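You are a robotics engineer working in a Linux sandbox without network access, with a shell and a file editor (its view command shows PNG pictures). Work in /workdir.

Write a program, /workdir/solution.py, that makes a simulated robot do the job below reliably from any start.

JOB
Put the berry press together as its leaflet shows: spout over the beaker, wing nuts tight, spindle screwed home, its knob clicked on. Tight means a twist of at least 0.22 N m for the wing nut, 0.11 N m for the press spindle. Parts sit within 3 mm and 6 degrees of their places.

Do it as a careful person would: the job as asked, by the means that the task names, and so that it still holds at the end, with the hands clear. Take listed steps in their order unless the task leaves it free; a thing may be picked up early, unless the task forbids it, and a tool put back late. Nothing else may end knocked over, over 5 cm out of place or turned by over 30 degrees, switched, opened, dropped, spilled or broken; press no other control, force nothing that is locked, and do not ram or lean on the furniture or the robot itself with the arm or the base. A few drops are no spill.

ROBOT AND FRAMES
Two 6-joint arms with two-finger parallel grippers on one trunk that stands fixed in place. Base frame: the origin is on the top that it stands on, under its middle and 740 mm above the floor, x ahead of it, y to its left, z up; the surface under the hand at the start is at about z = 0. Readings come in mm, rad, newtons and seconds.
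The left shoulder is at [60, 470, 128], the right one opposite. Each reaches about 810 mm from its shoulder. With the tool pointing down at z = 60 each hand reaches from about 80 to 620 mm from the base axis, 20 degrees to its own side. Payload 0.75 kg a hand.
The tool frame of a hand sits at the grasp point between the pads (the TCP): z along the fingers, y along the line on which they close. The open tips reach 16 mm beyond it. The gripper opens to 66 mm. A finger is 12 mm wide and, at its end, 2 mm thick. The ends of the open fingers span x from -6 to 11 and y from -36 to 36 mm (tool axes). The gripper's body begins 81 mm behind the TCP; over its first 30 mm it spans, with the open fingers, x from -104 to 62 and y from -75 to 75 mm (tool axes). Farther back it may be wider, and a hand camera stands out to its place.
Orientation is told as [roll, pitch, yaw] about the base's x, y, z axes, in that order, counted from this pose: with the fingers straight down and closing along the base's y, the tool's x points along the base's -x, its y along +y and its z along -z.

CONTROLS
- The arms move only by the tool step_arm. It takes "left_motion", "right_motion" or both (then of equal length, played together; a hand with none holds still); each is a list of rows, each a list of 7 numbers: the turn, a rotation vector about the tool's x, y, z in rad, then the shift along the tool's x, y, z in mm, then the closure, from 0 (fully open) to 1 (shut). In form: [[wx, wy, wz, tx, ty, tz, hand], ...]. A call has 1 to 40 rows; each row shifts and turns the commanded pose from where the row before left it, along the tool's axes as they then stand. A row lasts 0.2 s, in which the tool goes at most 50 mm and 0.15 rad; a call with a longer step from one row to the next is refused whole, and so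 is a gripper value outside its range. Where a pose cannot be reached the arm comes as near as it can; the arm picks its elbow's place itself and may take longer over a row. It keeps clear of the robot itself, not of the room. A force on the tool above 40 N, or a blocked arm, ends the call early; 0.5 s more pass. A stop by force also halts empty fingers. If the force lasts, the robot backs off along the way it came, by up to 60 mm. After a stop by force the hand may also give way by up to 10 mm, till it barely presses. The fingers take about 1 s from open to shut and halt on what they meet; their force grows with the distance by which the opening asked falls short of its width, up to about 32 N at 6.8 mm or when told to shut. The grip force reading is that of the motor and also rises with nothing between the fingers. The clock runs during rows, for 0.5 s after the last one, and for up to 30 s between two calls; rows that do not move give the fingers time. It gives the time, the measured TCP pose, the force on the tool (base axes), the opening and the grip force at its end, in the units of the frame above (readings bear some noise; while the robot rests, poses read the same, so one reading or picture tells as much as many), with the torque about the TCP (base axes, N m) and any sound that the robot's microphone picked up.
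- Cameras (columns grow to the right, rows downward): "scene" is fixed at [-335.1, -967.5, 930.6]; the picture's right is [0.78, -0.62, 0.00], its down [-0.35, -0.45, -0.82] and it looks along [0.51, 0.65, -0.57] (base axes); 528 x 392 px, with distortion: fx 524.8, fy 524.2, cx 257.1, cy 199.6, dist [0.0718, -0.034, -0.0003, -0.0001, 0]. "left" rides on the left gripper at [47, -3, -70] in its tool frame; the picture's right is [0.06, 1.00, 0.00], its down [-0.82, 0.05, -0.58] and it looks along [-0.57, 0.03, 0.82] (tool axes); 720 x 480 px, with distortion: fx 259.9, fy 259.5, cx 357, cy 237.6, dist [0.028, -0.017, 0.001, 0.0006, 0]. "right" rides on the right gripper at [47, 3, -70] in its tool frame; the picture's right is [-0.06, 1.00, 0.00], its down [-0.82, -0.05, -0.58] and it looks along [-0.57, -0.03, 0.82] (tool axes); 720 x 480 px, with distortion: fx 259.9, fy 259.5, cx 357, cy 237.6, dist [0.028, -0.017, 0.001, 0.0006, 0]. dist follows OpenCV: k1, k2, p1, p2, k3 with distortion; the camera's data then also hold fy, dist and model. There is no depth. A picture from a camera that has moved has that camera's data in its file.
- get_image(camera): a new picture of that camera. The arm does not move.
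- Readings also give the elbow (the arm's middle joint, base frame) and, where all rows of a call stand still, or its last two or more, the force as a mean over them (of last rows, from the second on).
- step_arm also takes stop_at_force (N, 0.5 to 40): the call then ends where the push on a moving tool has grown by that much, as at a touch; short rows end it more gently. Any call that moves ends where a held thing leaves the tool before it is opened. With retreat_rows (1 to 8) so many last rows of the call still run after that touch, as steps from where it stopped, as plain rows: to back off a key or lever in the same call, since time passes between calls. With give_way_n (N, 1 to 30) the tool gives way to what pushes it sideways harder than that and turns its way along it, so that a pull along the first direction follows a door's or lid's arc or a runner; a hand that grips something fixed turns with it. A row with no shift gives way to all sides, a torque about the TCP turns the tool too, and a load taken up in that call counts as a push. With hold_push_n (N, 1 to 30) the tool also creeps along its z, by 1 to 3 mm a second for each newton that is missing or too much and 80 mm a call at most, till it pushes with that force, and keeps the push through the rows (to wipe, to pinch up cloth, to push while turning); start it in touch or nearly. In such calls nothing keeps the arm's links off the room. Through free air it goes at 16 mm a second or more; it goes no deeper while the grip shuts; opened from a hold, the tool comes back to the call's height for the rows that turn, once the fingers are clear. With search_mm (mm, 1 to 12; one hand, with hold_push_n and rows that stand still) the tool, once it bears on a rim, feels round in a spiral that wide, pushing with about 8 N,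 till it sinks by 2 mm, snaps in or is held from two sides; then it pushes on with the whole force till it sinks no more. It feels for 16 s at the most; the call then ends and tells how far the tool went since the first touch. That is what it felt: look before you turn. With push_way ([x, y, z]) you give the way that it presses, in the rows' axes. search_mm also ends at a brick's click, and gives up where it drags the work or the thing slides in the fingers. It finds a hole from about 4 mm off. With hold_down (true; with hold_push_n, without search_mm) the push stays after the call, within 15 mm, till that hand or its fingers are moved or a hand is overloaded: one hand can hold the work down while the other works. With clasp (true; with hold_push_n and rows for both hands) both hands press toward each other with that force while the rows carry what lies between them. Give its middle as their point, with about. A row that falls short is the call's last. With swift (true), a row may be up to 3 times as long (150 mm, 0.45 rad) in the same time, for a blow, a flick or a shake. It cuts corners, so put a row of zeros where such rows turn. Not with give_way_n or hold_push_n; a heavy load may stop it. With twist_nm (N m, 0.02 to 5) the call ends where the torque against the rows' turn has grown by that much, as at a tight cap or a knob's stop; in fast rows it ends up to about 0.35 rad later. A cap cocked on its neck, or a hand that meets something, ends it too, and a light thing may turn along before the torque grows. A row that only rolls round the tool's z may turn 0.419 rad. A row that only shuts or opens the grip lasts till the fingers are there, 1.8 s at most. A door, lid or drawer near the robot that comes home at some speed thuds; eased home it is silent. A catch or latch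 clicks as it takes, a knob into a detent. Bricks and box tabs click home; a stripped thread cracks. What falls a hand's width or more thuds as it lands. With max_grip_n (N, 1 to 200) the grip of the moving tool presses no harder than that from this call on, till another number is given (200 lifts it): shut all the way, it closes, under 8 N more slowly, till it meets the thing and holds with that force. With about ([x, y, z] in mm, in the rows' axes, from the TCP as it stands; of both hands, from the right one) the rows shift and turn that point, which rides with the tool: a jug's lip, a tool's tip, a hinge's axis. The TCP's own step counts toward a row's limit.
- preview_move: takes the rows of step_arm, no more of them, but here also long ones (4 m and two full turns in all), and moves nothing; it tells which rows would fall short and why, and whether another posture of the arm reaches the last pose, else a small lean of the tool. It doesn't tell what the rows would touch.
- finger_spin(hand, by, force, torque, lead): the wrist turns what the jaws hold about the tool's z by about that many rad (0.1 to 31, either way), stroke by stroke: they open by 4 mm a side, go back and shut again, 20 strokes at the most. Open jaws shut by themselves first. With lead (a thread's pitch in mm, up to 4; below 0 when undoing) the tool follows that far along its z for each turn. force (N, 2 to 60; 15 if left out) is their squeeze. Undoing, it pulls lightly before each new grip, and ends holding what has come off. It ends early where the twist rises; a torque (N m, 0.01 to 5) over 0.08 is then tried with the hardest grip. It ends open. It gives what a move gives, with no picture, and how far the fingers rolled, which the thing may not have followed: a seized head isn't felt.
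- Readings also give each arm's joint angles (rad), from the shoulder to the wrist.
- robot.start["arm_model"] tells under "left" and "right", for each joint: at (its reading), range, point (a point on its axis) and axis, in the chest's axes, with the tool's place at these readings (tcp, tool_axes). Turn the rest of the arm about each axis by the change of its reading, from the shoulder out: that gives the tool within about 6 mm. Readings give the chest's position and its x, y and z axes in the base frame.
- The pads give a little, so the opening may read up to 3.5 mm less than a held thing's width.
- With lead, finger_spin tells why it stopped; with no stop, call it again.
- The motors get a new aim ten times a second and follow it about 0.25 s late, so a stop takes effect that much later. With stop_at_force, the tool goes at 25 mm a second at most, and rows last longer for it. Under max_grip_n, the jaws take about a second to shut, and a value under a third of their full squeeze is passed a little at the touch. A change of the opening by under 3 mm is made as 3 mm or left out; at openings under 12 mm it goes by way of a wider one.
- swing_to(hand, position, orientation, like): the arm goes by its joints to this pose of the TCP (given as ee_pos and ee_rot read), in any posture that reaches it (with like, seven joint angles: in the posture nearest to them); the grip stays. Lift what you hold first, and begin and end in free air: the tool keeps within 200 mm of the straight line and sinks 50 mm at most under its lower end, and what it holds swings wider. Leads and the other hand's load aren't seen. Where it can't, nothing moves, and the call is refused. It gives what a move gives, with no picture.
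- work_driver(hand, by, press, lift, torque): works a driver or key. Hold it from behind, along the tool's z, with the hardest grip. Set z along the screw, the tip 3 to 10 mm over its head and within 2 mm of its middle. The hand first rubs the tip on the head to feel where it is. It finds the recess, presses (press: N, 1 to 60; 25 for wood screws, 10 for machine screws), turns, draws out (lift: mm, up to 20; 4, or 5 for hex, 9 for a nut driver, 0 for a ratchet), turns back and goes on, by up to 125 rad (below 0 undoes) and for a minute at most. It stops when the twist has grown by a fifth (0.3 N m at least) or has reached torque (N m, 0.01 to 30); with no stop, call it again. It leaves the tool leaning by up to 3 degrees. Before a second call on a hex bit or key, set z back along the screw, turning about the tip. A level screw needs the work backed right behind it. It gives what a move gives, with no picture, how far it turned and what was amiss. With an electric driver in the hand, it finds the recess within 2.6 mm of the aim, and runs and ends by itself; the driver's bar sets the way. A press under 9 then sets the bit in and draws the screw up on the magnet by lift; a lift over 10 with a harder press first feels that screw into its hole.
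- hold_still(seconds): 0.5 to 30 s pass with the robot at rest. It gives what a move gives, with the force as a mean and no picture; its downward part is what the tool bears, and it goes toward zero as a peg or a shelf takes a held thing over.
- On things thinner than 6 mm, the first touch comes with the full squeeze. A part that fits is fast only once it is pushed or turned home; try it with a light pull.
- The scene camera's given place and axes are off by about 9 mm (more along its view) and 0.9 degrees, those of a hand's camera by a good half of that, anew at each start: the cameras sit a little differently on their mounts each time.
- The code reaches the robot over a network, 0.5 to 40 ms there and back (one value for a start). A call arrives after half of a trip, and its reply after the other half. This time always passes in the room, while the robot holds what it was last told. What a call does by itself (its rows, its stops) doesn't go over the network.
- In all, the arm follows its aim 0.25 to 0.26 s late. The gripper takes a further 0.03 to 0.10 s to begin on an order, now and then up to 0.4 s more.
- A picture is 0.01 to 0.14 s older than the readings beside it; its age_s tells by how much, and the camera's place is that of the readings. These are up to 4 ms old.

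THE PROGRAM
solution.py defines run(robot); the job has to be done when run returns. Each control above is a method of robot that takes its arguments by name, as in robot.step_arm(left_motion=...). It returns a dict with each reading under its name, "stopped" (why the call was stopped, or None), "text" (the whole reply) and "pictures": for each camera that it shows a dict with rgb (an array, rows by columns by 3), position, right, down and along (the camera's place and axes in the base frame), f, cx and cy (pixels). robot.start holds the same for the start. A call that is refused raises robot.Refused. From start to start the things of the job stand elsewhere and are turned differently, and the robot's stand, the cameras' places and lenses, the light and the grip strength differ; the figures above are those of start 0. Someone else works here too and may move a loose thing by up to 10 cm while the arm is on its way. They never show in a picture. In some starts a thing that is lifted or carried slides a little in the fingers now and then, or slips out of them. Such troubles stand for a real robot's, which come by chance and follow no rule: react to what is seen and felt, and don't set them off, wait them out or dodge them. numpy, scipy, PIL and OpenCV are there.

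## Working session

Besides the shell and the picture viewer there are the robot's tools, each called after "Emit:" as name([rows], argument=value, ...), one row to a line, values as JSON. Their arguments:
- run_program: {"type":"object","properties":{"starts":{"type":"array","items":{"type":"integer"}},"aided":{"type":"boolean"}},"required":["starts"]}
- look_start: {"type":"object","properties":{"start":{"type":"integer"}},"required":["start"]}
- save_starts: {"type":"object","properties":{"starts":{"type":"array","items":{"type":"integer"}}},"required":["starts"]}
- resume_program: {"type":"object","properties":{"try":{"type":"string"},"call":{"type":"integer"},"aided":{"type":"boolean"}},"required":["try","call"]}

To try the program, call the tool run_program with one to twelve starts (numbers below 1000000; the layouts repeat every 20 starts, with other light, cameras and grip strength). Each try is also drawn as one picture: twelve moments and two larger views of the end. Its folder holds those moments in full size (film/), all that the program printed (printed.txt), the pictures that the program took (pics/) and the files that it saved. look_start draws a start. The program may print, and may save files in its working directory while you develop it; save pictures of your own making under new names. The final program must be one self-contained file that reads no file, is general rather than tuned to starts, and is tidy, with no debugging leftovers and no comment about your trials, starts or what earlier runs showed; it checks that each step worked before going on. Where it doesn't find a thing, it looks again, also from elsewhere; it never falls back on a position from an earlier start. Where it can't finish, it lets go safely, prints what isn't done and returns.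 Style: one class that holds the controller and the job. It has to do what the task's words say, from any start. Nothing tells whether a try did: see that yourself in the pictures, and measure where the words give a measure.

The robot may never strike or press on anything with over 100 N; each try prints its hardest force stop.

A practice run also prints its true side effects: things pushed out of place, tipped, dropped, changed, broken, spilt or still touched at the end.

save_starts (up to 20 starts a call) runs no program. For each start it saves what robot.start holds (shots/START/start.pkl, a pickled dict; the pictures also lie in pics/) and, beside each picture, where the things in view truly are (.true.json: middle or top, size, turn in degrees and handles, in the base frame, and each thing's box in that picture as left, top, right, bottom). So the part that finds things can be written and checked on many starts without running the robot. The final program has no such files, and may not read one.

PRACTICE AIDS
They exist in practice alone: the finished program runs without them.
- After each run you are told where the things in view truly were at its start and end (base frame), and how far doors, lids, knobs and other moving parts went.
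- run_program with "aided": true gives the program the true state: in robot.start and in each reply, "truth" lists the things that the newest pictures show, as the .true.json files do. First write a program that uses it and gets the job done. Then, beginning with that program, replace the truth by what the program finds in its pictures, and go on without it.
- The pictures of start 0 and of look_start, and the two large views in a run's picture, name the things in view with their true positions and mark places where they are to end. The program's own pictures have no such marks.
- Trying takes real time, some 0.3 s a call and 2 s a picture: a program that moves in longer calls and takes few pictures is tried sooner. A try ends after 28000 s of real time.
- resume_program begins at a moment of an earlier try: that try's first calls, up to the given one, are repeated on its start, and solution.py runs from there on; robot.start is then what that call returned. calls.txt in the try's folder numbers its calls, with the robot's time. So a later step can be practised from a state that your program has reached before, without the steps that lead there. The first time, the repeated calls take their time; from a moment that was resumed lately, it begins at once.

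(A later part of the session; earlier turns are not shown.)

```bash
cd /workdir && cat src/f_control.py src/h_see.py
```

```text
class Trouble(Exception):
    """A step did not work as planned."""


class PressJob:
    """The controller of both arms and the job that they do."""

    def __init__(self, robot):
        self.robot, self.reading = robot, robot.start
        self.shapes = make_shapes()
        self.arms = [self.new_arm("left", 1), self.new_arm("right", -1)]
        self.things = {name: Record(name=name, kind=kind, shape=self.shapes[kind], pose=None, base=None, lost=False, tried=[])
                       for kind in LOOKS for name in ([kind, "other nut"] if kind == "nut" else [kind])}
        self.matches, self.clicked = [], False

    def new_arm(self, name, side):
        """An arm's state. Its joint offsets and its camera's mount are calibrated from pictures."""
        picture = self.robot.start["pictures"][name]
        rot = Rotation.from_euler("xyz", self.reading[name + "_ee_rot"]).as_matrix() @ DOWN
        camera = Rotation.from_matrix(np.c_[picture["right"], picture["down"], picture["along"]]).as_matrix()
        return Record(name=name, side=side, shoulder=np.array([60, 470 * side, 128.0]),
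                      signs=np.array([-side, 1, 1, -side, 1, -side]), offsets=np.zeros(6),
                      mount=pose([47.2, -2.84 * side, -70], rot.T @ camera), aim=None, goal=None,
                      way=np.zeros(6), lead=np.zeros(6), creep=np.zeros(6), noise=np.zeros(6), doubt=POSTURE_DOUBT,
                      pace=1.0, closure=0.0, held=None, cast=np.zeros(2))

    # ------------------------------------------------------------ moving

    def call(self, control, **arguments):
        self.reading = getattr(self.robot, control)(**arguments)
        self.clicked |= "heard: snap" in self.reading["text"]
        return self.reading["stopped"]

    def read_joints(self, arm):
        angles = np.array(self.reading[arm.name + "_joint angles"])
        return angles[[0, 1, 3, 4, 5, 6]] * arm.signs - [0, 0, np.pi / 2, 0, 0, 0]

    def joints(self, arm):
        return self.read_joints(arm) + arm.offsets + arm.noise

    def tool(self, arm):
        return chain(arm.shoulder, self.joints(arm))[0]

    def goal(self, arm):
        return chain(arm.shoulder, arm.goal)[0]

    def width(self, arm):
        return self.reading[arm.name + "_width"]

    def twist(self, arm):
        """The torque against a forward roll of the hand."""
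        return -self.tool(arm)[:3, 2] @ self.reading[arm.name + "_wrist_torque"]

    def aim_for(self, arm, q):
        lead = arm.lead + arm.creep * (1 - abs(arm.way)) + servo_lead(arm.shoulder, q, arm.way)
        return chain(arm.shoulder, q - arm.offsets - arm.noise + lead)[0]

    def sync(self, arm):
        """Sets the commanded pose, on which all rows build and which a stop changes, so that the arm rests where it is."""
        arm.goal, arm.way = self.joints(arm), np.zeros(6)
        arm.aim = self.aim_for(arm, arm.goal)
        try:
            self.call("swing_to", hand=arm.name, position=arm.aim[:3, 3].tolist(),
                      orientation=Rotation.from_matrix(arm.aim[:3, :3] @ DOWN).as_euler("xyz").tolist(),
                      like=list(self.reading[arm.name + "_joint angles"]))
        except self.robot.Refused:
            arm.aim = chain(arm.shoulder, self.read_joints(arm))[0]

    def play(self, arm, path, rest=1, opening=None, **options):
        """Sets the fingers if asked to, then follows a path of true joint angles. Returns why it was stopped, if it was."""
        rows = []
        if opening is not None:
            arm.closure = float(np.clip(1 - opening / OPEN, 0, 1))
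            rows += [[0] * 6 + [arm.closure]] * (1 if opening else 2)
        for q in path:
            arm.way = np.clip(arm.way + (q - arm.goal) / 0.0008, -1, 1)
            aim = self.aim_for(arm, q)
            only_rolls = np.allclose(aim[:, 2:], arm.aim[:, 2:], rtol=0, atol=1e-8)
            count = int(max(np.divide(gap(arm.aim, aim), (48, 0.415 if only_rolls else 0.145)))) + 1
            for left in range(count, 0, -1):
                following = between(arm.aim, aim, 1 / left)
                step = inv(arm.aim) @ following
                rows.append([*turn_vector(step), *step[:3, 3], arm.closure])
                arm.aim = following
            arm.goal = q
        rows += [[0] * 6 + [arm.closure]] * rest
        for first in range(0, len(rows), 40):
            motion = np.round(rows[first:first + 40], 7).tolist()
            stopped = self.call("step_arm", **{arm.name + "_motion": motion}, **options)
            if not stopped and first + 40 >= len(rows) and len(path):
                if max(np.divide(gap(self.tool(arm), self.goal(arm)), (25, 7 * DEG))) > 1:
                    stopped = "it fell short of its aim"
            if stopped:
                if "passed its limit" in stopped:
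                    arm.pace = max(0.6 * arm.pace, 0.3)
                self.sync(arm)
                return stopped
        return None

    def sweep(self, arm, start, end, pace=1.0):
        """The path from one set of joint angles to another. It slows down where the arm is nearly straight,
        since the motors' effort reads as a great force there."""
        shares = np.linspace(0, 1, 7)
        marks = [chain(arm.shoulder, start + share * (end - start))[0] for share in shares]
        speeds = np.sqrt(np.clip([joints_for(arm.shoulder, T)[1] / 90 for T in marks], 0.1, 1))
        lengths = [max(gap(a, b)[0] / 30 / speed, angle(a[:3, 2], b[:3, 2]) / 0.09 / speed, gap(a, b)[1] / 0.09, 1e-3)
                   for a, b, speed in zip(marks, marks[1:], np.minimum(speeds[1:], speeds[:-1]))]
        rows = np.r_[0, np.cumsum(lengths)]
        return [start + share * (end - start) for share in np.interp(rows[-1] * eased(int(rows[-1] / pace) + 2), rows, shares)]

    def line(self, arm, start, end, step=12.0):
        """The path on which the tool goes straight from one pose to another."""
        rows = int(max(np.divide(gap(start, end), (step, step / 200)))) + 2
        path = [joints_for(arm.shoulder, between(start, end, s)) for s in eased(rows)]
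        if min(spare for _, spare in path) < -2 or abs(np.diff([q for q, _ in path], axis=0)).max() > 1:
            raise Trouble("a straight move is out of reach")
        return [q for q, _ in path]

    def follow(self, arm, path, trust=0.0):
        """Follows a path to its end. As far as the way is trusted to be free, the miss teaches how far each
        motor has to lead its joint."""
        start, stopped = self.joints(arm), self.play(arm, path)
        if stopped:
            raise Trouble(f"the {arm.name} arm was stopped: {stopped}")
        miss, moved = arm.goal - self.joints(arm), self.joints(arm) - start
        telling = (abs(arm.way) == 1) & ((abs(moved) > 0.1 * DEG) | (miss * arm.way > 0))
        arm.lead = np.clip(arm.lead + trust * telling * miss, -1.5 * DEG, 1.5 * DEG)

    def slide(self, arm, T, step=12.0, free=True):
        """Moves the tool straight to a pose."""
        arm.goal = self.joints(arm)
        self.follow(arm, self.line(arm, self.goal(arm), T, step), 0.6 * free)

    def settle(self, arm, within, tries=4):
        """Repeats the last move until the tool is close to its goal. Returns how far off it stays."""
        T = self.goal(arm)
        for _ in range(tries):
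            if gap(self.tool(arm), T)[0] > within:
                self.slide(arm, T)
        return gap(self.tool(arm), T)[0]

    def hold_at(self, arm, T):
        """Brings the tool to a pose and eases the motors off, so that the joints' friction keeps it there."""
        self.slide(arm, T, 8)
        self.settle(arm, 1.8, tries=2)
        arm.way = np.zeros(6)
        self.follow(arm, [arm.goal])

    def roll(self, arm, to, pace=0.4, **options):
        """Turns the last joint alone to an angle. Returns whether a growing twist stopped it."""
        path = np.linspace(arm.goal, np.r_[arm.goal[:5], to], int(abs(to - arm.goal[5]) / pace) + 2)
        stopped = self.play(arm, path[1:], **options)
        if stopped and "torque" not in stopped:
            raise Trouble(f"the {arm.name} arm was stopped: {stopped}")
        return bool(stopped)

    def roll_back(self, arm, T, opening):
        """Opens the fingers and rolls them to a pose. The soft joints creep meanwhile, which is made up for."""
        self.roll(arm, joints_for(arm.shoulder, T)[0][5], opening=opening, max_grip_n=200)
        arm.creep = np.clip(arm.creep + 0.5 * (arm.goal - self.joints(arm)), -0.8 * DEG, 0.8 * DEG) * (np.arange(6) < 5)
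        if gap(self.tool(arm), T)[0] > 3:
            self.hold_at(arm, T)

    def set_opening(self, arm, opening, force=200):
        self.play(arm, [], rest=1 if opening else 2, opening=opening, max_grip_n=force)

    # ------------------------------------------------------------ seeing

    def look(self, arm):
        picture = self.robot.get_image(camera=arm.name)["pictures"][arm.name]
        view = new_view(picture, arm=arm, read=self.read_joints(arm), noise=arm.noise, opening=self.width(arm))
        self.locate_view(view)
        if arm.held:
            arm.held.pose = view.tool @ arm.held.in_hand
        return view

    def locate_view(self, view):
        arm = view.arm
        view.tool, axes, points = chain(arm.shoulder, view.read + arm.offsets + view.noise)
        view.twists, view.camera = twists(axes, points), view.tool @ arm.mount
        view.fingers = [(self.shapes["finger"], view.tool @ pose(side * (view.opening / 2 - 0.5) * Y, np.diag([1, side, 1])))
                        for side in (1, -1)]

    def edges_of(self, view, thing, reach):
        others = self.bodies([thing, self.things.get("board")]) + view.fingers
        return find_edges(view, outline(view, thing.shape, thing.pose, others), thing.pose, reach)

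    def adjust(self, views, doubts, sigmas=(4, 2, 1.2, 0.8), matches=(), noise=0.15 * DEG):
        """Fits things and cameras to the edges in the views; with matches, also the arms' calibration.

        doubts lists (thing, spread): how far it may turn about and shift along the base axes. A
        thing that is mounted or held moves along with the stand or the hand. Each thing gets a
        score, the share of its edges that were found, and the views' joint errors are corrected.
        """
        spreads = []

        def unknowns(spread):
            spreads.append(np.broadcast_to(spread, 6))
            return slice(6 * len(spreads) - 6, 6 * len(spreads))

        for view in views:
            view.slot = unknowns(noise)
        slots = {thing.name: unknowns(spread) for thing, spread in doubts}
        calibrated = [(arm, unknowns(3 * DEG), unknowns([0.5 * DEG] * 3 + [5] * 3)) for arm in self.arms if matches]
        x, stiffness = np.zeros(6 * len(spreads)), np.concatenate(spreads) ** -2.0

        def camera_motion(view):
            J = np.zeros((6, len(x)))
            J[:, view.slot] = view.twists
            for arm, offsets, mount in calibrated:
                if arm is view.arm:
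                    J[:, offsets], J[:, mount] = view.twists, free_twists(view.camera[:3, :3].T, view.camera[:3, 3])
            return J

        def thing_motion(thing):
            J = np.zeros((6, len(x)))
            for mover in (thing, thing.base):
                if mover is not None and mover.name in slots:
                    J[:, slots[mover.name]] = free_twists(np.eye(3), apply(mover.pose, mover.shape.middle))
            return J + sum(camera_motion(view) for view in views if view.arm.held is thing)

        for sigma in sigmas:
            sights = [(view, thing, self.edges_of(view, thing, int(2 * sigma + 2))) for view in views for thing, _ in doubts]
            for _ in range(3):
                H, g = np.diag(stiffness), -stiffness * x
                cameras = {id(view): camera_motion(view) for view in views}
                motions = {name: thing_motion(thing) for name, thing in self.things.items() if thing.base or name in slots}
                terms = [(motions[thing.name] - cameras[id(view)], *edge_equations(view, edges, thing.pose, sigma)[:2])
                         for view, thing, edges in sights if len(edges.local)]
                terms += [(cameras[id(match.first)] - cameras[id(match.second)], *ray_equations(match, sigma)) for match in matches]
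                for J, h, b in terms:
                    H += J.T @ h @ J
                    g += J.T @ b
                step = np.linalg.solve(H, g)
                x = x + step
                for name, J in motions.items():
                    thing = self.things[name]
                    thing.pose = twisted(thing.pose, J @ step, apply(thing.pose, thing.shape.middle))
                for arm, offsets, mount in calibrated:
                    arm.offsets = arm.offsets + step[offsets]
                    arm.mount = arm.mount @ pose(step[mount][3:], turn(step[mount][:3]))
                for view in views:
                    view.noise = view.noise + step[view.slot]
                    self.locate_view(view)
        variance = np.diag(np.linalg.inv(H))
        for thing, _ in doubts:
            found = [(edges.weight @ edge_equations(view, edges, thing.pose, 1)[2], edges.weight.sum())
                     for view, seen, edges in sights if seen is thing and len(edges.local)]
            agreeing, thing.evidence = np.sum([(0, 0), *found], 0)
            thing.score, thing.spread = agreeing / (thing.evidence + 3), np.sqrt(variance[slots[thing.name]])

    def base_edges(self, view, things, most=320):
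        """A thinned set of the things' edge samples, in the base frame."""
        parts = [(thing.pose, self.edges_of(view, thing, 1)) for thing in things]
        rows = np.vstack([np.c_[apply(T, part.local), part.tangents @ T[:3, :3].T, part.weight] for T, part in parts])
        every = len(rows) // most + 1
        return Record(local=rows[::every, :3], tangents=rows[::every, 3:6], weight=every * rows[::every, 6])

    def catch_up(self, view, thing, spread, wide):
        """Moves a thing to where it fits the picture best. A held one slides about the fingertips."""
        edges, middle = self.base_edges(view, [thing]), apply(thing.pose, thing.shape.middle)
        motions = free_twists(np.eye(3), middle)
        if view.arm.held is thing:
            motions, spread = free_twists(view.tool[:3, :3].T, apply(view.tool, TIPS - 8 * Z)), np.array(SLIDE)
        if len(edges.local) > 10:
            thing.pose = twisted(thing.pose, motions @ best_fit(view, edges, motions, wide * spread, 24 * wide), middle)

    def observe(self, arm, thing, spread, at_press=False):
        """Takes a picture and corrects a thing by it; at the press, against the stand and its parts."""
        view, stand = self.look(arm), self.things["stand"]
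        press = [(part, doubt(0.05, 0.25)) for part in self.things.values() if part.base and part is not thing]
        press = [(stand, doubt(0.03, 0.4, 0.1, 0.1))] + press if at_press else []
        edges = press and self.base_edges(view, [part for part, _ in press] + [thing] * bool(thing.base))
        if edges and len(edges.local) > 20:
            view.noise = view.noise + best_fit(view, edges, -view.twists, np.full(6, arm.doubt), 10)
            self.locate_view(view)
            if arm.held:
                arm.held.pose = view.tool @ arm.held.in_hand
        for wide in (1, 2, 3):
            self.catch_up(view, thing, spread, wide)
            self.adjust([view], [(thing, spread)] + press, (2, 1.2, 0.8), noise=READING_DOUBT)
            if arm.held is not thing or thing.score > 0.72 * arm.usual_score:
                break
        arm.goal, arm.noise, arm.doubt = arm.goal + view.noise - arm.noise, view.noise, READING_DOUBT
        if arm.held:
            arm.held.in_hand = inv(view.tool) @ arm.held.pose
        if at_press and stand.evidence > 60 and stand.score < POOR_FIT:
            stand.lost = True
            raise Trouble("the stand is not where it was")
        return view
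```

```bash
cd /workdir && cat src/g_plan.py
```

```text
    # ------------------------------------------------------------ planning

    def bodies(self, without=()):
        return [(thing.shape, thing.pose) for thing in self.things.values()
                if thing.pose is not None and not any(thing is other for other in without)]

    def middle(self, thing):
        return apply(thing.pose, thing.shape.middle)

    def parts_on(self, thing):
        return [part for part in self.things.values() if part.base is thing]

    def place(self, thing, T):
        """Gives a thing a new pose; the parts that are mounted on it go along."""
        for part in self.parts_on(thing):
            part.pose = T @ inv(thing.pose) @ part.pose
        thing.pose = T

    def room(self, without=()):
        """A distance grid of all that can be hit. Table and board lie a little lower in it, so
        that the fingertips may come close to them."""
        cell, origin, size = 4.0, np.array([-100, -660, -12.0]), np.array([220, 330, 115])
        grid = np.tile(np.minimum(origin[2] + cell * np.arange(size[2]) + SUNK, 80).astype(np.float32), (*size[:2], 1))
        for body, T in self.bodies(without) + [(self.shapes["robot"], pose())]:
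            T = shifted(T, -SUNK * Z) if body is self.shapes["board"] else T
            skin = apply(T, body.skin)
            low = np.clip((skin.min(0) - 56 - origin) // cell, 0, size).astype(int)
            high = np.clip((skin.max(0) + 60 - origin) // cell, 0, size).astype(int)
            part = grid[low[0]:high[0], low[1]:high[1], low[2]:high[2]]
            nodes = origin + cell * (low + np.indices(part.shape).reshape(3, -1).T)
            np.minimum(part, distance_to(body, apply(inv(T), nodes)).reshape(part.shape), out=part)
        return Record(grid=grid, origin=origin, cell=cell)

    def finger_points(self, opening):
        one = self.shapes["finger"].skin + opening / 2 * Y
        return np.vstack([one, one * [1, -1, 1]])

    def hand_points(self, opening, load=None):
        """Points on the hand and what it holds, each with the extra room that it needs."""
        fingers, palm = self.finger_points(opening), self.shapes["palm"].skin
        parts = [np.c_[fingers, np.clip((10 - fingers[:, 2]) / 40, 0, 1)], np.c_[palm, np.ones(len(palm))]]
        if load is not None:
            parts.append(np.c_[apply(load.in_hand, load.shape.skin), np.zeros(len(load.shape.skin))])
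        return np.vstack(parts)

    def above_support(self, T, opening, body, at):
        """The tool pose, raised if need be so that the fingertips clear what a body lies on."""
        board = self.things["board"]

        def height(points):
            local = apply(inv(board.pose), points)
            return min(local[:, 2].min(), distance_to(board.shape, local).min())

        free = height(apply(T, self.finger_points(opening))) - np.clip(height(apply(at, body.skin)), -5, 5)
        return shifted(T, max(1.2 - free, 0) * Z)

    def gaps(self, room, arm, path, hand):
        """The least distance from the room along a path, for each point of the hand and then of the forearm."""
        points = []
        for q in path:
            T, _, joints = chain(arm.shoulder, q)
            points += [np.c_[apply(T, hand[:, :3]), hand[:, 3]], np.c_[np.linspace(*joints[2:4], 8), np.full(8, 38)]]
        points = np.vstack(points)
        free = np.minimum(distance_to(room, points[:, :3]), points[:, 2] + SUNK) - points[:, 3]
        return free.reshape(len(path), -1).min(0)

    def clearance(self, room, arm, path, hand):
        return self.gaps(room, arm, path, hand).min()

    def route(self, arm, end, room):
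        """A free path to the given joint angles: direct, or by way of raised postures."""
        hand, start = self.hand_points(self.width(arm), arm.held), arm.goal
        near = [self.clearance(room, arm, [q], hand) - 1.5 for q in (start, end)]

        def free(a, b):
            path = self.sweep(arm, a, b, 0.6)
            for q in path[len(path) // 2:] + path[:len(path) // 2]:
                need = min(ROUTE_MARGIN, *(room_there + 60 * abs(q - there).max() for room_there, there in zip(near, (start, end))))
                if self.clearance(room, arm, [q], hand) < need:
                    return False
            return True

        def raised(q, by):
            T = chain(arm.shoulder, q)[0]
            inward = unit((arm.shoulder - T[:3, 3]) * [1, 1, 0])
            for back in (0, 30, 60, 100, 150):
                q_up, spare = joints_for(arm.shoulder, shifted(T, by * Z + back * inward))
                if spare > 35:
                    break
            return np.clip(q_up, JOINT_LOW, JOINT_HIGH)

        def detours():
            yield []
            for by in (40, 90, 150, 220):
                yield from ([raised((start + end) / 2, by)], [raised(start, by)], [raised(end, by)],
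                            [raised(start, by), raised(end, by)])
            random = np.random.default_rng(0)
            for _ in range(200):
                yield [raised(q + random.normal(0, 0.2, 6), random.uniform(30, 250)) for q in (start, end)]

        for stops in detours():
            legs = list(zip([start] + stops, stops + [end]))
            if all(free(a, b) for a, b in legs):
                return [q for a, b in legs for q in self.sweep(arm, a, b, arm.pace)]
        raise Trouble(f"no free way for the {arm.name} arm")

    def travel(self, arm, end, room=None):
        """Takes the arm to a posture, where what it had learnt about its last one no longer holds.
        If something is in the way, it goes back a little on the way that it came."""
        path = self.route(arm, end, room or self.room([arm.held]))
        arm.lead, arm.creep, arm.noise, arm.doubt = np.zeros(6), np.zeros(6), np.zeros(6), POSTURE_DOUBT
        try:
            self.follow(arm, path, 0.8)
        except Trouble:
            if not arm.held or self.width(arm) > EMPTY:
                reached = np.linalg.norm(path - self.joints(arm), axis=1).argmin()
                self.play(arm, path[max(reached - 8, 0):reached][::-1])
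            raise

    def go(self, arm, T, room=None):
        """Takes the tool to a pose, with the other arm out of the way."""
        q, spare = joints_for(arm.shoulder, T)
        if spare < 0:
            raise Trouble(f"the {arm.name} arm cannot reach that far")
        room = room or self.room([arm.held])
        for other in self.arms:
            if other is not arm:
                self.park(other)
        self.travel(arm, q, room)

    def park(self, arm):
        if abs(arm.goal - SURVEY[0] * arm.signs).max() > 0.1:
            self.travel(arm, SURVEY[0] * arm.signs)

    def holds(self, kind):
        """The poses that the tool can have in a part's frame while it holds the part."""
        for spot in KINDS[kind].grips:
            for lean, side in product(spot.leans, (1, -1)):
                y, z = side * spot.across, turn(lean * spot.across) @ spot.down
                T = pose(spot.at + spot.depth * z, np.c_[np.cross(y, z), y, z]) @ pose(-TIPS)
                in_view = -0.3 < KINDS[kind].front @ np.cross(y, spot.down) < 0.72
                if all(distance_to(self.shapes[kind], apply(T, self.finger_points(w))).min() > least
                       for w, least in ((spot.width + 1, -1.5), (min(spot.width + 10, OPEN), 0.8))):
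                    yield Record(tool=T, at=spot.at, width=spot.width, cost=spot.cost + 1.2 * (not in_view), loose=spot.loose)

    def pinches(self, kind):
        """Like holds, but askew: the part turns in the closing fingers and comes to lie there anyhow."""
        for hold, tilt, twist in product(list(self.holds(kind))[::3], SKEWS[1:-1], SKEWS):
            T, skew = turned(hold.tool, hold.tool[:3, :3] @ [tilt, 0, twist], hold.at), np.hypot(tilt, twist)
            for width in (hold.width, hold.width + 10):
                opening = min(width + 2 * PICK_PLAY, OPEN)
                if skew * hold.width < 16 and distance_to(self.shapes[kind], apply(T, self.finger_points(opening))).min() > 3:
                    yield Record(tool=T, width=width, cost=(skew * hold.width / 5) ** 2, loose=np.inf)
                    break

    def site(self, poses, room, seat=None, avoid=()):
        """Where a part is taken or left: the poses that it may have there, and tool poses that have failed."""
        return Record(poses=np.array(poses), room=room, is_seat=seat is not None, avoid=avoid, known={},
                      play=PLACE_PLAY if seat else PICK_PLAY, lift=seat.lift if seat else PICK_LIFT)

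    def access(self, arm, site, hold):
        """The best tool pose for a hold at a site, where the hand can come, close or open, and go.
        It comes or goes along its own axis with open fingers, and straight up with the part."""
        if (arm.name, id(hold)) in site.known:
            return site.known[arm.name, id(hold)]
        best = site.known[arm.name, id(hold)] = Record(cost=np.inf, tool=None)
        rated = []
        for T in site.poses @ hold.tool:
            if T[2, 2] > 0.01 or np.linalg.norm(T[:3, 3] - HAND_LENGTH * T[:3, 2] - arm.shoulder) > 600:
                continue
            stations = [joints_for(arm.shoulder, S) for S in (T, shifted(T, site.lift * Z), shifted(T, -BACK_OFF * T[:3, 2]))]
            cost = np.mean([reach_cost(*station) for station in stations]) + angle(T[:3, 2], -Z) ** 2
            cost += 3 * T[2, 1] ** 2 + max(0, -arm.side * T[1, 3] / 200) ** 2
            if abs(np.ptp([q for q, _ in stations], axis=0)).max() < 1 and all(gap(T, S)[1] > 25 * DEG for S in site.avoid):
                rated.append((cost, T, [q for q, _ in stations]))
        hand = self.hand_points(min(hold.width + 2 * site.play, OPEN))
        wanted = np.r_[np.clip(14 - hand[:, 2] / 5, 14, 36), np.full(8, 45)]
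        for cost, T, (there, above, behind) in sorted(rated, key=lambda item: item[0]):
            if cost >= best.cost:
                break
            free = self.gaps(site.room, arm, [there], hand)
            if free.min() >= MARGIN:
                ways = [above, behind, (there + above) / 2, (there + behind) / 2]
                free = np.minimum(free, self.gaps(site.room, arm, ways, hand))
            cost += 2 * max(0, 1 - ((free - MARGIN) / wanted).min()) ** 4
            if free.min() >= MARGIN and cost < best.cost:
                best.cost, best.tool = cost, T
        return best

    def plan_move(self, holds, source, target, limit=np.inf):
        """The best arm and hold to take a part from one site to another, or None."""
        def own_cost(hold):
            return hold.cost + (hold.loose if target.is_seat else 0)

        def least_cost(hold):
            return own_cost(hold) + sum(np.arccos(np.clip((-site.poses[:, 2] @ hold.tool[:, 2]).max(), -1, 1)) ** 2
                                        for site in (source, target))

        best = None
        for hold, arm in product(sorted(holds, key=least_cost), self.arms):
            if least_cost(hold) >= limit:
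                break
            if self.access(arm, max(source, target, key=lambda site: len(site.known)), hold).cost + own_cost(hold) < limit:
                pick, place = self.access(arm, source, hold), self.access(arm, target, hold)
                if own_cost(hold) + pick.cost + place.cost < limit:
                    limit, grip = own_cost(hold) + pick.cost + place.cost, inv(source.poses[0]) @ pick.tool
                    best = Record(arm=arm, width=hold.width, cost=limit, grip=grip, end=place.tool @ inv(grip),
                                  halfway=False, rough=False)
        return best

    def free_spots(self, thing, count=6):
        """Places on the board with the most room for a thing."""
        board = self.things["board"]
        half = board.shape.high[:2] - thing.shape.radius - 10
        spots = apply(board.pose, list(product(*(np.arange(-h, h, 10) for h in half), [BOARD_TOP])))
        free = np.min([distance_to(body, apply(inv(T), spots + 10 * Z))
                       for body, T in self.bodies([thing, board]) + [(self.shapes["robot"], pose())]], 0)
        chosen = []
        while len(chosen) < count and free.max() > thing.shape.radius + 12:
            chosen.append(spots[free.argmax()])
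            free = free * (np.linalg.norm(spots - chosen[-1], axis=1) > 80)
        return chosen

    def plan_for(self, thing, seat, now=None):
        """How to get a part to its seat. Where no good hold serves both ends, it is first put down halfway.
        Given the room as it is now, the part is only brought to a place from which it can be taken later."""
        kind, room, holds = KINDS[thing.kind], self.room([thing]), list(self.holds(thing.kind))
        spots = now.spots if now else self.free_spots(thing)
        source = self.site(spun(thing.pose, kind.pick_yaws), now.room if now else room, avoid=thing.tried[-3:])
        target = self.site(spun(self.seat_pose(seat), kind.yaws), room, seat)
        best = None if now else self.plan_move(holds, source, target)
        limit = (best.cost if best else ROUGH_COST) - REGRIP_COST
        easiest = limit > 0 and min(hold.cost + self.access(arm, source, hold).cost for hold, arm in product(holds, self.arms))
        for spot, tip, yaw in product(spots, kind.rests, ROUND[::3]):
            if easiest >= limit:
                break
            poses = spun(resting(thing.shape, turn(yaw * Z) @ turn(tip * DEG * X), spot), kind.pick_yaws)
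            second = self.plan_move(holds, self.site(poses, room), target, limit - easiest)
            first = second and self.plan_move(holds, source, self.site(poses, source.room), limit - second.cost)
            if first:
                best, limit = first, first.cost + second.cost
                best.cost, best.halfway = limit + REGRIP_COST, True
        return best or self.plan_rough(thing, source.room, spots)

    def plan_rough(self, thing, room, spots):
        """How to pinch a part that no proper hold reaches, and to leave it where there is more room."""
        source = self.site(spun(thing.pose, KINDS[thing.kind].pick_yaws), room, avoid=thing.tried[-3:])
        pinches, best = list(self.pinches(thing.kind)), None
        for spot, yaw in product(spots, ROUND[::3]):
            poses = spun(resting(thing.shape, turn(yaw * Z) @ thing.pose[:3, :3], spot), KINDS[thing.kind].pick_yaws)
            best = self.plan_move(pinches, source, self.site(poses, room), best.cost - 0.5 if best else np.inf) or best
        if best:
            best.cost, best.halfway, best.rough = best.cost + ROUGH_COST, True, True
        return best

    def landing(self, arm, at):
        """A pose like the one given in which the held part can be left, the way that it lies in the hand."""
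        thing, room = arm.held, self.room([arm.held])
        hold, middle = Record(tool=inv(thing.in_hand), width=arm.plan.width), apply(at, thing.shape.middle)
        sites = [(cost, [turned(at, yaw * DEG * Z, middle) for yaw in yaws]) for cost, yaws in ((0, [0]), (0.4, [-25, -12, 12, 25]))]
        if apply(at, thing.shape.skin)[:, 2].min() < BOARD_TOP + 4 and arm.plan.halfway:
            sites += [(1.5, [resting(thing.shape, turn(yaw * Z) @ at[:3, :3], spot) for yaw in ROUND])
                      for spot in self.free_spots(thing)]
        ways = [(cost, self.access(arm, self.site(poses, room), hold)) for cost, poses in sites]
        tool = min(ways, key=lambda way: way[0] + way[1].cost)[1].tool
        return at if tool is None else tool @ thing.in_hand

    def plan_early(self, thing):
        """How to move a part now that the growing press would put out of reach; None if there is no need."""
        now = Record(room=self.room([thing]), spots=self.free_spots(thing))
        poses, plan = [part.pose for part in self.things.values()], None
        for seat in SEATS:
            if seat.kind == thing.kind:
                later = self.plan_for(thing, seat)
                if later is None or later.cost > 4:
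                    plan = self.plan_for(thing, seat, now)
                if plan and plan.rough and later and not later.rough:
                    plan = None
                break
            if not self.things[seat.kind].base:
                self.things[seat.kind].pose = self.seat_pose(seat)
        for part, T in zip(self.things.values(), poses):
            part.pose = T
        return plan
```

```bash
cd /workdir && cat src/i_find.py dev.py t30.py
```

```text
    # ------------------------------------------------------------ finding

    def calibrate(self, views):
        """Fits the joint offsets and camera mounts so that the rays to shared features meet."""
        spots, self.matches = [features(view) for view in views], []
        for (first, a), (second, b) in combinations(zip(views, spots), 2):
            if first.camera[:3, 2] @ second.camera[:3, 2] > 0.3:
                a, b = shared_rays(a, b)
                if len(a):
                    self.matches.append(Record(first=first, second=second, a=a, b=b))
        self.adjust(views, [], (20, 10, 5, 2, 1, 0.8), self.matches, noise=0.1 * DEG)

    def mask(self, views, thing, level):
        """Marks the pixels in which nothing else that is known stands above a level."""
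        others = self.bodies([thing, self.things["board"], *self.parts_on(thing)]) + [(self.shapes["robot"], pose())]
        for view in views:
            view.free = free_pixels(view, others, level)

    def balance_colours(self, views):
        """Finds each camera's colour cast from the grey board."""
        board = self.things["board"]
        top = apply(board.pose, board.shape.skin[board.shape.normals[:, 2] > 0.9])
        for arm in self.arms:
            hues = []
            for view in (view for view in views if view.arm is arm):
                pixels, _, seen = project(view, top)
                u, v = pixels[seen].astype(int).T
                hues.append(view.hue[v, u][view.free[v, u]])
            arm.cast = (np.median(np.vstack(hues), 0) - BOARD_HUE).astype(np.float32)

    def likely_spots(self, thing, views, count):
        """Places on the table where the views show the thing's colour among short edges."""
        grid = np.stack(np.meshgrid(np.arange(40, 700, 6.0), np.arange(-640, 640, 6.0), [BOARD_TOP + 8], indexing="ij"), -1)[:, :, 0]
        total, weights = np.zeros(grid.shape[:2]), np.full(grid.shape[:2], 0.5)
        for view in views:
            blurred = cv2.GaussianBlur(view.edges, (0, 0), 5)
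            busy = np.sqrt(np.maximum(blurred[..., 0] - 0.9 * np.hypot(blurred[..., 1], blurred[..., 2]), 0))
            likely = cv2.GaussianBlur(colour_fit(view.hue - view.arm.cast, LOOKS[thing.kind].colour) * busy * view.free, (0, 0), 2)
            pixels, depth, seen = project(view, grid.reshape(-1, 3))
            found = sampled(np.dstack([likely, view.free.astype(np.float32)]), pixels.reshape(*total.shape, 2))
            weight = (seen * np.minimum(300 / depth, 1.3) ** 2).reshape(total.shape)
            total += weight * found[..., 0]
            weights += weight * found[..., 1]
        rating = ndimage.gaussian_filter(total / weights, thing.shape.radius / 11)
        peaks = np.flatnonzero(rating == ndimage.maximum_filter(rating, 7))
        peaks = peaks[np.argsort(-rating.ravel()[peaks])[:count]]
        return grid.reshape(-1, 3)[peaks] * [1, 1, 0]

    def best_views(self, views, point, count):
        """The nearest views in which a point lies free."""
        def rating(view):
            pixels, depth, seen = project(view, [point])
            u, v = np.clip(pixels[0], 12, view.size - 13).astype(int)
            return seen[0] * view.free[v - 12:v + 13, u - 12:u + 13].mean() / (depth[0] + 150)

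        return sorted((view for view in views if rating(view)), key=rating, reverse=True)[:count]

    def search(self, thing, views, spot, reach, step, levels):
        """Tries the thing's likely orientations on a grid about a spot. Gives (votes, pose) for each."""
        shifts = np.array(list(product(*(np.arange(-r, r + 1, step) for r in reach), levels)))
        fields, board, turns = [], self.things["board"], LOOKS[thing.kind].turns
        for view in views:
            blur = np.clip(0.6 * step * view.focal[0] / np.linalg.norm(view.camera[:3, 3] - spot), 1.2, 6)
            field = 2.5 * blur * cv2.GaussianBlur(view.edges * view.free[..., None], (0, 0), blur)
            fields.append(np.dstack([view.free.astype(np.float32), field[..., 1:]]))
        if LOOKS[thing.kind].tilts:
            local = apply(inv(board.pose), spot)
            margins = board.shape.high[:2] - abs(local[:2])
            side = abs(margins).argmin()
            if abs(margins[side]) < thing.shape.radius + 20:
                axis = np.cross(Z, np.sign(local[side]) * board.pose[:3, side])
                turns = turns + [turn(tilt * DEG * axis) @ rot for tilt in LOOKS[thing.kind].tilts for rot in turns]
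        results = []
        for rot in turns:
            T = resting(thing.shape, rot, spot)
            votes, length = sum(edge_votes(view, field, thing.shape, T, shifts) for view, field in zip(views, fields))
            votes = votes / (length + 0.6 * length.max() + 0.2)
            results.append((votes.max(), shifted(T, shifts[votes.argmax()])))
        return sorted(results, key=lambda result: -result[0])

    def rate(self, thing, views, T):
        """Refines a guessed pose. Rates it by the edges that were found, by the colour within them, by how
        much of it is in view and by whether the thing would rest there, neither afloat nor sunk into something."""
        self.place(thing, T)
        colour, board = LOOKS[thing.kind].colour, self.things["board"]
        if colour:
            views = self.best_views(views, self.middle(thing), 6)
        self.adjust(views, [(thing, doubt(8, 6))], (5, 3, 2, 1.2, 0.8), noise=1e-6)
        if not colour:
            return thing.score
        skin, normals = apply(thing.pose, thing.shape.skin), thing.shape.normals @ thing.pose[:3, :3].T
        fits, in_view = [0.0], 0.0
        for view in views:
            pixels, _, seen = project(view, skin)
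            fronts = (normals * unit(view.camera[:3, 3] - skin)).sum(1) > 0.5
            u, v = pixels[seen & fronts].round().astype(int).T
            fits += list(colour_fit(view.hue[v, u] - view.arm.cast, colour)[view.free[v, u]])
            in_view = max(in_view, view.free[v, u].sum() / max(fronts.sum(), 1))
        afloat = min(apply(inv(board.pose), skin)[:, 2].min(),
                     *(distance_to(body, apply(inv(T), skin)).min() for body, T in self.bodies([thing, *self.parts_on(thing)])))
        return thing.score * min(np.mean(fits) / 0.6, 1) * min(in_view / 0.7, 1) / (1 + (afloat / 8) ** 4)

    def find(self, thing, views, levels=(0, BOARD_TOP)):
        """Looks for a thing in the views, gives it the pose that fits best and returns its rating."""
        size, best, block = max(thing.shape.radius, 40), Record(rating=0, pose=thing.pose), self.things["block"]

        def try_out(T):
            rating = self.rate(thing, views, T)
            if rating > best.rating:
                best.rating, best.pose = rating, thing.pose

        def try_about(spot, levels=levels, reach=(0.7 * size, 0.7 * size), step=max(size / 22, 3), count=4):
            near = self.best_views(views, spot, count) if count else views
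            for votes, T in self.search(thing, near, spot * [1, 1, 0], reach, step, levels)[:4] if near else ():
                if votes > 0.08:
                    try_out(T)

        if thing.kind == "spindle" and block.pose is not None and thing.pose is None:
            self.mask(views, thing, BOARD_TOP + 40)
            try_out(block.pose @ pose(4 * Z))
        elif thing.pose is not None:
            last, bottom = self.middle(thing), apply(thing.pose, thing.shape.skin)[:, 2].min()
            self.mask(views, thing, last[2])
            try_out(thing.pose)
            if best.rating < GOOD_FIT:
                try_about(last, [bottom])
        if best.rating < GOOD_FIT:
            self.mask(views, thing, max(levels) + 3)
            if LOOKS[thing.kind].colour:
                for spot in self.likely_spots(thing, views, 12):
                    if best.rating < GOOD_FIT:
                        try_about(spot + 20 * Z)
                if best.rating:
                    try_about(apply(best.pose, thing.shape.middle), step=max(size / 30, 2.5), count=5)
            else:
                try_about(450 * X, reach=(250, 500), step=12, count=None)
        self.place(thing, best.pose)
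        return best.rating

    def survey(self, arms):
        """Pictures of the whole table, from those survey postures that are free."""
        room, views = self.room(), []
        for arm in arms:
            self.set_opening(arm, OPEN)
            for q in SURVEY * arm.signs:
                if self.clearance(room, arm, [q], self.hand_points(OPEN)) > ROUTE_MARGIN:
                    self.travel(arm, q, room)
                    views.append(self.look(arm))
            self.park(arm)
        return views

    def look_around(self, point, arms):
        """Nearer pictures of a point from several sides."""
        arm = min(arms, key=lambda arm: np.linalg.norm(arm.shoulder - point))
        room, hand, views = self.room(), self.hand_points(OPEN), []
        self.set_opening(arm, OPEN)
        outward = unit((point - arm.shoulder) * [1, 1, 0])
        for ahead, aside in ((0.3, 0.45), (0.1, 0), (0.3, -0.45), (0.6, 0)):
            tilt, tools = ahead * np.cross(outward, Z) + aside * outward, []
            for yaw, far in product(ROUND, (190, 240, 290)):
                rot = turn(tilt) @ turn(yaw * Z) @ DOWN
                tools.append(pose(point - rot @ (arm.mount[:3, 3] + far * unit(Z - 0.18 * X)), rot))
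            rated = [(reach_cost(*joints_for(arm.shoulder, T)) + T[2, 3] / 300, T) for T in tools]
            for cost, T in sorted(rated, key=lambda item: item[0]):
                q = joints_for(arm.shoulder, T)[0]
                if cost < np.inf and T[2, 3] > 125 and self.clearance(room, arm, [q], hand) > 2 * ROUTE_MARGIN:
                    with suppress(Trouble):
                        self.go(arm, T)
                        views.append(self.look(arm))
                    break
        return views

    def anchor(self, views, without=()):
        """Corrects the views by the known things, and scores these."""
        known = [thing for thing in self.things.values()
                 if thing.pose is not None and thing.kind != "leaflet" and not any(thing is other for other in without)]
        self.adjust(views, [(thing, doubt(0.05, 0.3)) for thing in known], (5, 3, 2, 1.2, 0.8), noise=0.2 * DEG)

    def locate(self, thing):
        """Finds a thing anew: near where it was last, then all over the table. A weak match counts only
        once it has been seen from close by."""
        arms = [arm for arm in self.arms if not arm.held]
        away = [thing, *self.parts_on(thing), *(arm.held for arm in self.arms)]
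        spot, views, visited, surveyed = None if thing.pose is None else self.middle(thing), [], [], False
        for _ in range(5):
            if spot is not None:
                visited.append(spot * [1, 1, 0] + 20 * Z)
                views += self.look_around(visited[-1], arms)
            elif not surveyed:
                views, surveyed = views + self.survey(arms), True
            else:
                break
            self.anchor(views, away)
            last, rating = thing.pose, self.find(thing, views, (0, BOARD_TOP, BASE_TOP))
            spot = self.middle(thing) if rating > (0 if surveyed else WEAK_FIT) else None
            close = spot is not None and any(np.linalg.norm((spot - other)[:2]) < 60 for other in visited)
            if rating > (WEAK_FIT if close else SURE_FIT):
                thing.lost = False
                return
            spot = None if close else spot
            if rating < WEAK_FIT:
                self.place(thing, last)
        raise Trouble(f"the {thing.kind} was not found")

    def take_stock(self):
        """Surveys the table, calibrates the arms and finds all things."""
        for arm in self.arms:
            self.sync(arm)
            T = self.goal(arm)
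            self.slide(arm, shifted(T, 50 * Z + 40 * unit((arm.shoulder - T[:3, 3]) * [1, 1, 0])), free=False)
            self.follow(arm, self.sweep(arm, arm.goal, SURVEY[0] * arm.signs))
        views = self.survey(self.arms)
        self.calibrate(views)
        for thing in self.things.values():
            rating = self.find(thing, views, (0, BOARD_TOP) if LOOKS[thing.kind].colour else [0])
            thing.lost = rating < SURE_FIT and LOOKS[thing.kind].colour is not None and thing.kind != "block"
            if rating < WEAK_FIT:
                thing.pose = None
            if thing.kind == "board":
                if thing.pose is None:
                    raise Trouble("the board was not found")
                self.balance_colours(views)
        found = [(thing, doubt(2, 2)) for thing in self.things.values() if thing.pose is not None and thing.kind != "leaflet"]
        self.adjust(views, found, (2, 1.2, 0.8), self.matches, noise=0.1 * DEG)


# ======== development harness
import pickle,os,sys,time,traceback,builtins
np.set_printoptions(precision=1,suppress=True,linewidth=200)
LOG=open('log.txt','a');OBS=open('obs.pkl','ab')
def P(*a): builtins.print(*a,file=LOG,flush=True)
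def print(*a): P('!!',*a);builtins.print(*a)
TN={'board':'board','leaflet':'leaflet','stand':'press stand','beaker':'beaker','pan':'pan','disc':'disc','basket':'basket','plate':'plate','bar':'cross bar','nut':'wing nut','spindle':'press spindle','knob':'knob','block':'block'}
class Proxy:
    def __init__(s,robot,n=0): s.r=robot;s.start=robot.start;s.Refused=robot.Refused;s.n=n;s.truth=robot.start.get('truth');s.f=open('replies.txt','a')
    def __getattr__(s,k):
        def f(**a):
            r=getattr(s.r,k)(**a);s.n+=1
            if k=='get_image': s.truth=r.get('truth')
            h=a.get('hand') or ('left' if 'left_motion' in a else 'right')
            d={x:(len(y) if x.endswith('motion') else y) for x,y in a.items() if x not in('position','orientation','like')}
            extra=[l for l in r['text'].split('\n') if not l.startswith(('left_','right_','chest','time_s'))] if k!='get_image' else ''
            builtins.print(s.n,k,d,r.get('time_s'),r.get(h+'_ee_pos'),r.get(h+'_ee_rot'),'F',r.get(h+'_ft_force'),'T',r.get(h+'_wrist_torque'),'w',r.get(h+'_width'),r.get(h+'_gripper_force'),extra,file=s.f,flush=True)
            extra=[l for l in extra if not l.startswith(('truth','picture','stops so far'))]
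            if extra: P('  #',s.n,str(extra)[:160])
            return r
        return f
def draw(job,view,things):
    im=view.rgb[...,::-1].copy()
    for th in things:
        if th.pose is None: continue
        e=job.edges_of(view,th,3)
        if not len(e.local): continue
        for x,a in zip(e.pixels,edge_equations(view,e,th.pose,1)[2]): cv2.circle(im,(int(x[0]*16),int(x[1]*16)),12,(0,255,0) if a>.4 else (255,0,255),-1,cv2.LINE_AA,4)
    return im
def centre(th): return apply(th.pose,{'stand':[0,-30,99.5],'pan':[0,-15,10.5],'knob':[0,0,11.5]}.get(th.kind,th.shape.middle))
class Dev(PressJob):
    def true(s,th):
        T=[t for t in s.robot.truth or [] if t['name'].endswith(TN[th.kind])]
        return min(T,key=lambda t:np.linalg.norm(centre(th)-t['centre'])) if T else None
    def snapshot(s):
        d={k:v for k,v in vars(s).items() if k not in('robot','shapes','matches','reading')}
        d['reading']={k:v for k,v in s.reading.items() if k not in('pictures','truth','arm_model')}
        for t in s.things.values(): t.shape=None
        b=pickle.dumps(d)
        for t in s.things.values(): t.shape=s.shapes[t.kind]
        return b
    def observe(s,arm,th,spread,at_press=False):
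        before=s.snapshot();t0=time.time()
        try: v=super().observe(arm,th,spread,at_press)
        finally: pickle.dump((s.robot.n,before,arm.name,th.name,spread,at_press,s.robot.truth),OBS);OBS.flush()
        st=s.things['stand'];f=sys._getframe(1)
        who=f.f_code.co_name+('<'+f.f_back.f_code.co_name if f.f_code.co_name in('offset','height_on_stand') else '')
        line=f"{s.robot.n} t{s.reading['time_s']:.0f} {arm.name[0]} {who} {th.name} sc {th.score:.2f}/{th.evidence:.0f} w{s.width(arm):.1f}"
        t=s.true(th)
        if at_press:
            D=inv(s.seat_pose(s.seat))@th.pose;line+=f" off {D[:3,3]} tilt {angle(D[:3,2],Z)/DEG:.1f} yaw {np.arctan2(D[1,0],D[0,0])/DEG:.0f} | st {st.score:.2f}/{st.evidence:.0f}"
            u=s.true(st)
            if t and u: line+=f" err {(centre(th)-centre(st)-np.subtract(t['centre'],u['centre']))@st.pose[:3,:3]} tilt {t['tilt']}"
        else:
            line+=f" at {centre(th)} tilt {angle(th.pose[:3,2],Z)/DEG:.1f}"
            if t: line+=f" err {centre(th)-t['centre']} tilt {t['tilt']}"
        if arm.held: D=arm.plan.grip@th.in_hand;line+=f" slid {np.linalg.norm(apply(th.in_hand,th.shape.middle)-apply(inv(arm.plan.grip),th.shape.middle)):.1f}mm {gap(D,pose())[1]/DEG:.1f}deg"
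        P(line+f' {time.time()-t0:.1f}s');cv2.imwrite(f'o{s.robot.n:04d}.jpg',draw(s,v,[th]+[p for p in s.things.values() if at_press and (p.base or p is st)]),[1,88]);return v
    def look(s,arm):
        v=super().look(arm);v.n=s.robot.n;return v
    def find(s,th,views,*a):
        with open('finds.pkl','ab') as f: pickle.dump((s.robot.n,s.snapshot(),th.name,[(v.n,v.arm.name,v.read,v.noise,v.opening) for v in views],a),f)
        t=time.time();r=super().find(th,views,*a);P('find',th.name,f'{r:.2f} {time.time()-t:.0f}s',None if th.pose is None else (centre(th),round(angle(th.pose[:3,2],Z)/DEG)));return r
    def take(s,th,p):
        P('plan',p.arm.name,f'cost {p.cost:.2f} w {p.width} pick lean {angle((th.pose@p.grip)[:3,2],-Z)/DEG:.0f} place lean {angle((p.end@p.grip)[:3,2],-Z)/DEG:.0f} halfway {p.halfway}');return super().take(th,p)
    def landing(s,arm,at):
        T=super().landing(arm,at)
        if max(gap(T,at))>.01: P('landing changed by',np.round(gap(T,at),2))
        return T
    def draw_back(s,arm,*a):
        A=s.tool(arm);super().draw_back(arm,*a);d=s.goal(arm)[:3,3]-A[:3,3]
        if not arm.held and (angle(d,-A[:3,2])>.1 or np.linalg.norm(d)<25): P('drew back by',d,'axis',-A[:3,2])
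    def roll(s,arm,to,*a,**k):
        q=s.joints(arm)[5];r=super().roll(arm,to,*a,**k)
        if k.get('twist_nm') or k.get('rest'): P(f'   roll {int(r)} {q/DEG:.0f}->{s.joints(arm)[5]/DEG:.0f}/{to/DEG:.0f} w {s.width(arm)} tw {s.twist(arm):.2f} err',s.tool(arm)[:3,3]-s.goal(arm)[:3,3])
        return r
    seat=SEATS[0]
    def persist(s,step,subject):
        if step.__name__=='assemble': s.seat=subject;s.save([x is subject for x in SEATS].index(True))
        return super().persist(step,subject)
    def save(s,tag):
        pickle.dump((s.robot.n,pickle.loads(s.snapshot())),open(f'state_{tag}.pkl','wb'))
        P('== state',tag,s.seat.kind,'call',s.robot.n,'real',round(time.time()-T0))
T0=time.time()
def run(robot):
    try:
        if not RESUME: return Dev(Proxy(robot)).run()
        n,d=pickle.load(open(f'/workdir/runs/{RESUME[0]}/state_{RESUME[1]}.pkl','rb'));job=Dev.__new__(Dev);vars(job).update(d);job.robot=Proxy(robot,n);job.shapes=make_shapes();job.reading=robot.start;job.matches=[]
        for t in job.things.values():
            t.shape=job.shapes[t.kind]
            if t.base: t.seat=next(x for x in SEATS if x.kind==t.kind and (x.at==t.seat.at).all())
        for a in job.arms: job.sync(a)
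        for seat in SEATS[RESUME[1]:RESUME[2]]: job.persist(job.assemble,seat)
        job.withdraw()
    except Exception: P(traceback.format_exc());raise
    finally: P('real',round(time.time()-T0))
# planner on the found layouts
import os;os.environ['OMP_NUM_THREADS']='1'
from dev0 import *
import sys
def one(s):
    start=pickle.load(open(f'/workdir/shots/{s}/start.pkl','rb'));job=PressJob(Record(start=start));F=pickle.load(open(f'cal/found{s}.pkl','rb'));out=[];t0=time.time()
    for n,T in F.items(): job.things['other nut' if n=='nut2' else n].pose=T
    for t in job.things.values():
        if t.kind in KINDS and gap(t.pose,job.things['stand'].pose)[0]<220 and (p:=job.plan_early(t)):
            out.append(f"EARLY{'-ROUGH'*p.rough} {t.name} {p.arm.name[0]}{p.cost:.1f}/w{p.width}/{angle((t.pose@p.grip)[:3,2],-Z)/DEG:.0f}/{angle((p.end@p.grip)[:3,2],-Z)/DEG:.0f}=>({p.end[0,3]:.0f},{p.end[1,3]:.0f},t{angle(p.end[:3,2],Z)/DEG:.0f})");t.pose=p.end
    out.append(f'[{time.time()-t0:.0f}s]')
    for seat in SEATS:
        loose=[t for t in job.things.values() if t.kind==seat.kind and not t.base]
        plans=[(job.plan_for(t,seat),t) for t in loose];ok=[p for p in plans if p[0]]
        if ok:
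            p,t=min(ok,key=lambda i:i[0].cost);out.append(f"{seat.kind[:3]} {p.arm.name[0]}{p.cost:.1f}/{angle((t.pose@p.grip)[:3,2],-Z)/DEG:.0f}/{angle((p.end@p.grip)[:3,2],-Z)/DEG:.0f}"+'w'*(p.width==11)+'ROUGH'*p.rough+f"s{min(joints_for(p.arm.shoulder,T@p.grip)[1] for T in (t.pose,p.end)):.0f}")
            if p.halfway:
                t.pose=p.end;p=job.plan_for(t,seat);out.append(f"=>({t.pose[0,3]:.0f},{t.pose[1,3]:.0f},t{angle(t.pose[:3,2],Z)/DEG:.0f}) {p.arm.name[0]}{p.cost:.1f}/{angle((t.pose@p.grip)[:3,2],-Z)/DEG:.0f}/{angle((p.end@p.grip)[:3,2],-Z)/DEG:.0f}{'H'*p.halfway}")
        else: t=loose[0];out.append(f'**{seat.kind} NONE**')
        t.pose=job.seat_pose(seat);t.base=job.things['stand']
        if seat.kind=='nut': t.pose=shifted(t.pose,-7*Z)
        if seat.kind=='spindle': t.pose=shifted(t.pose,-12.5*Z)
    return f'{s} {time.time()-t0:.0f}s '+' '.join(out)
if __name__=='__main__':
    from multiprocessing import Pool
    with Pool(2) as p:
        for r in p.imap(one,[int(a) for a in sys.argv[1:]] or range(20)): print(r,flush=True)
```

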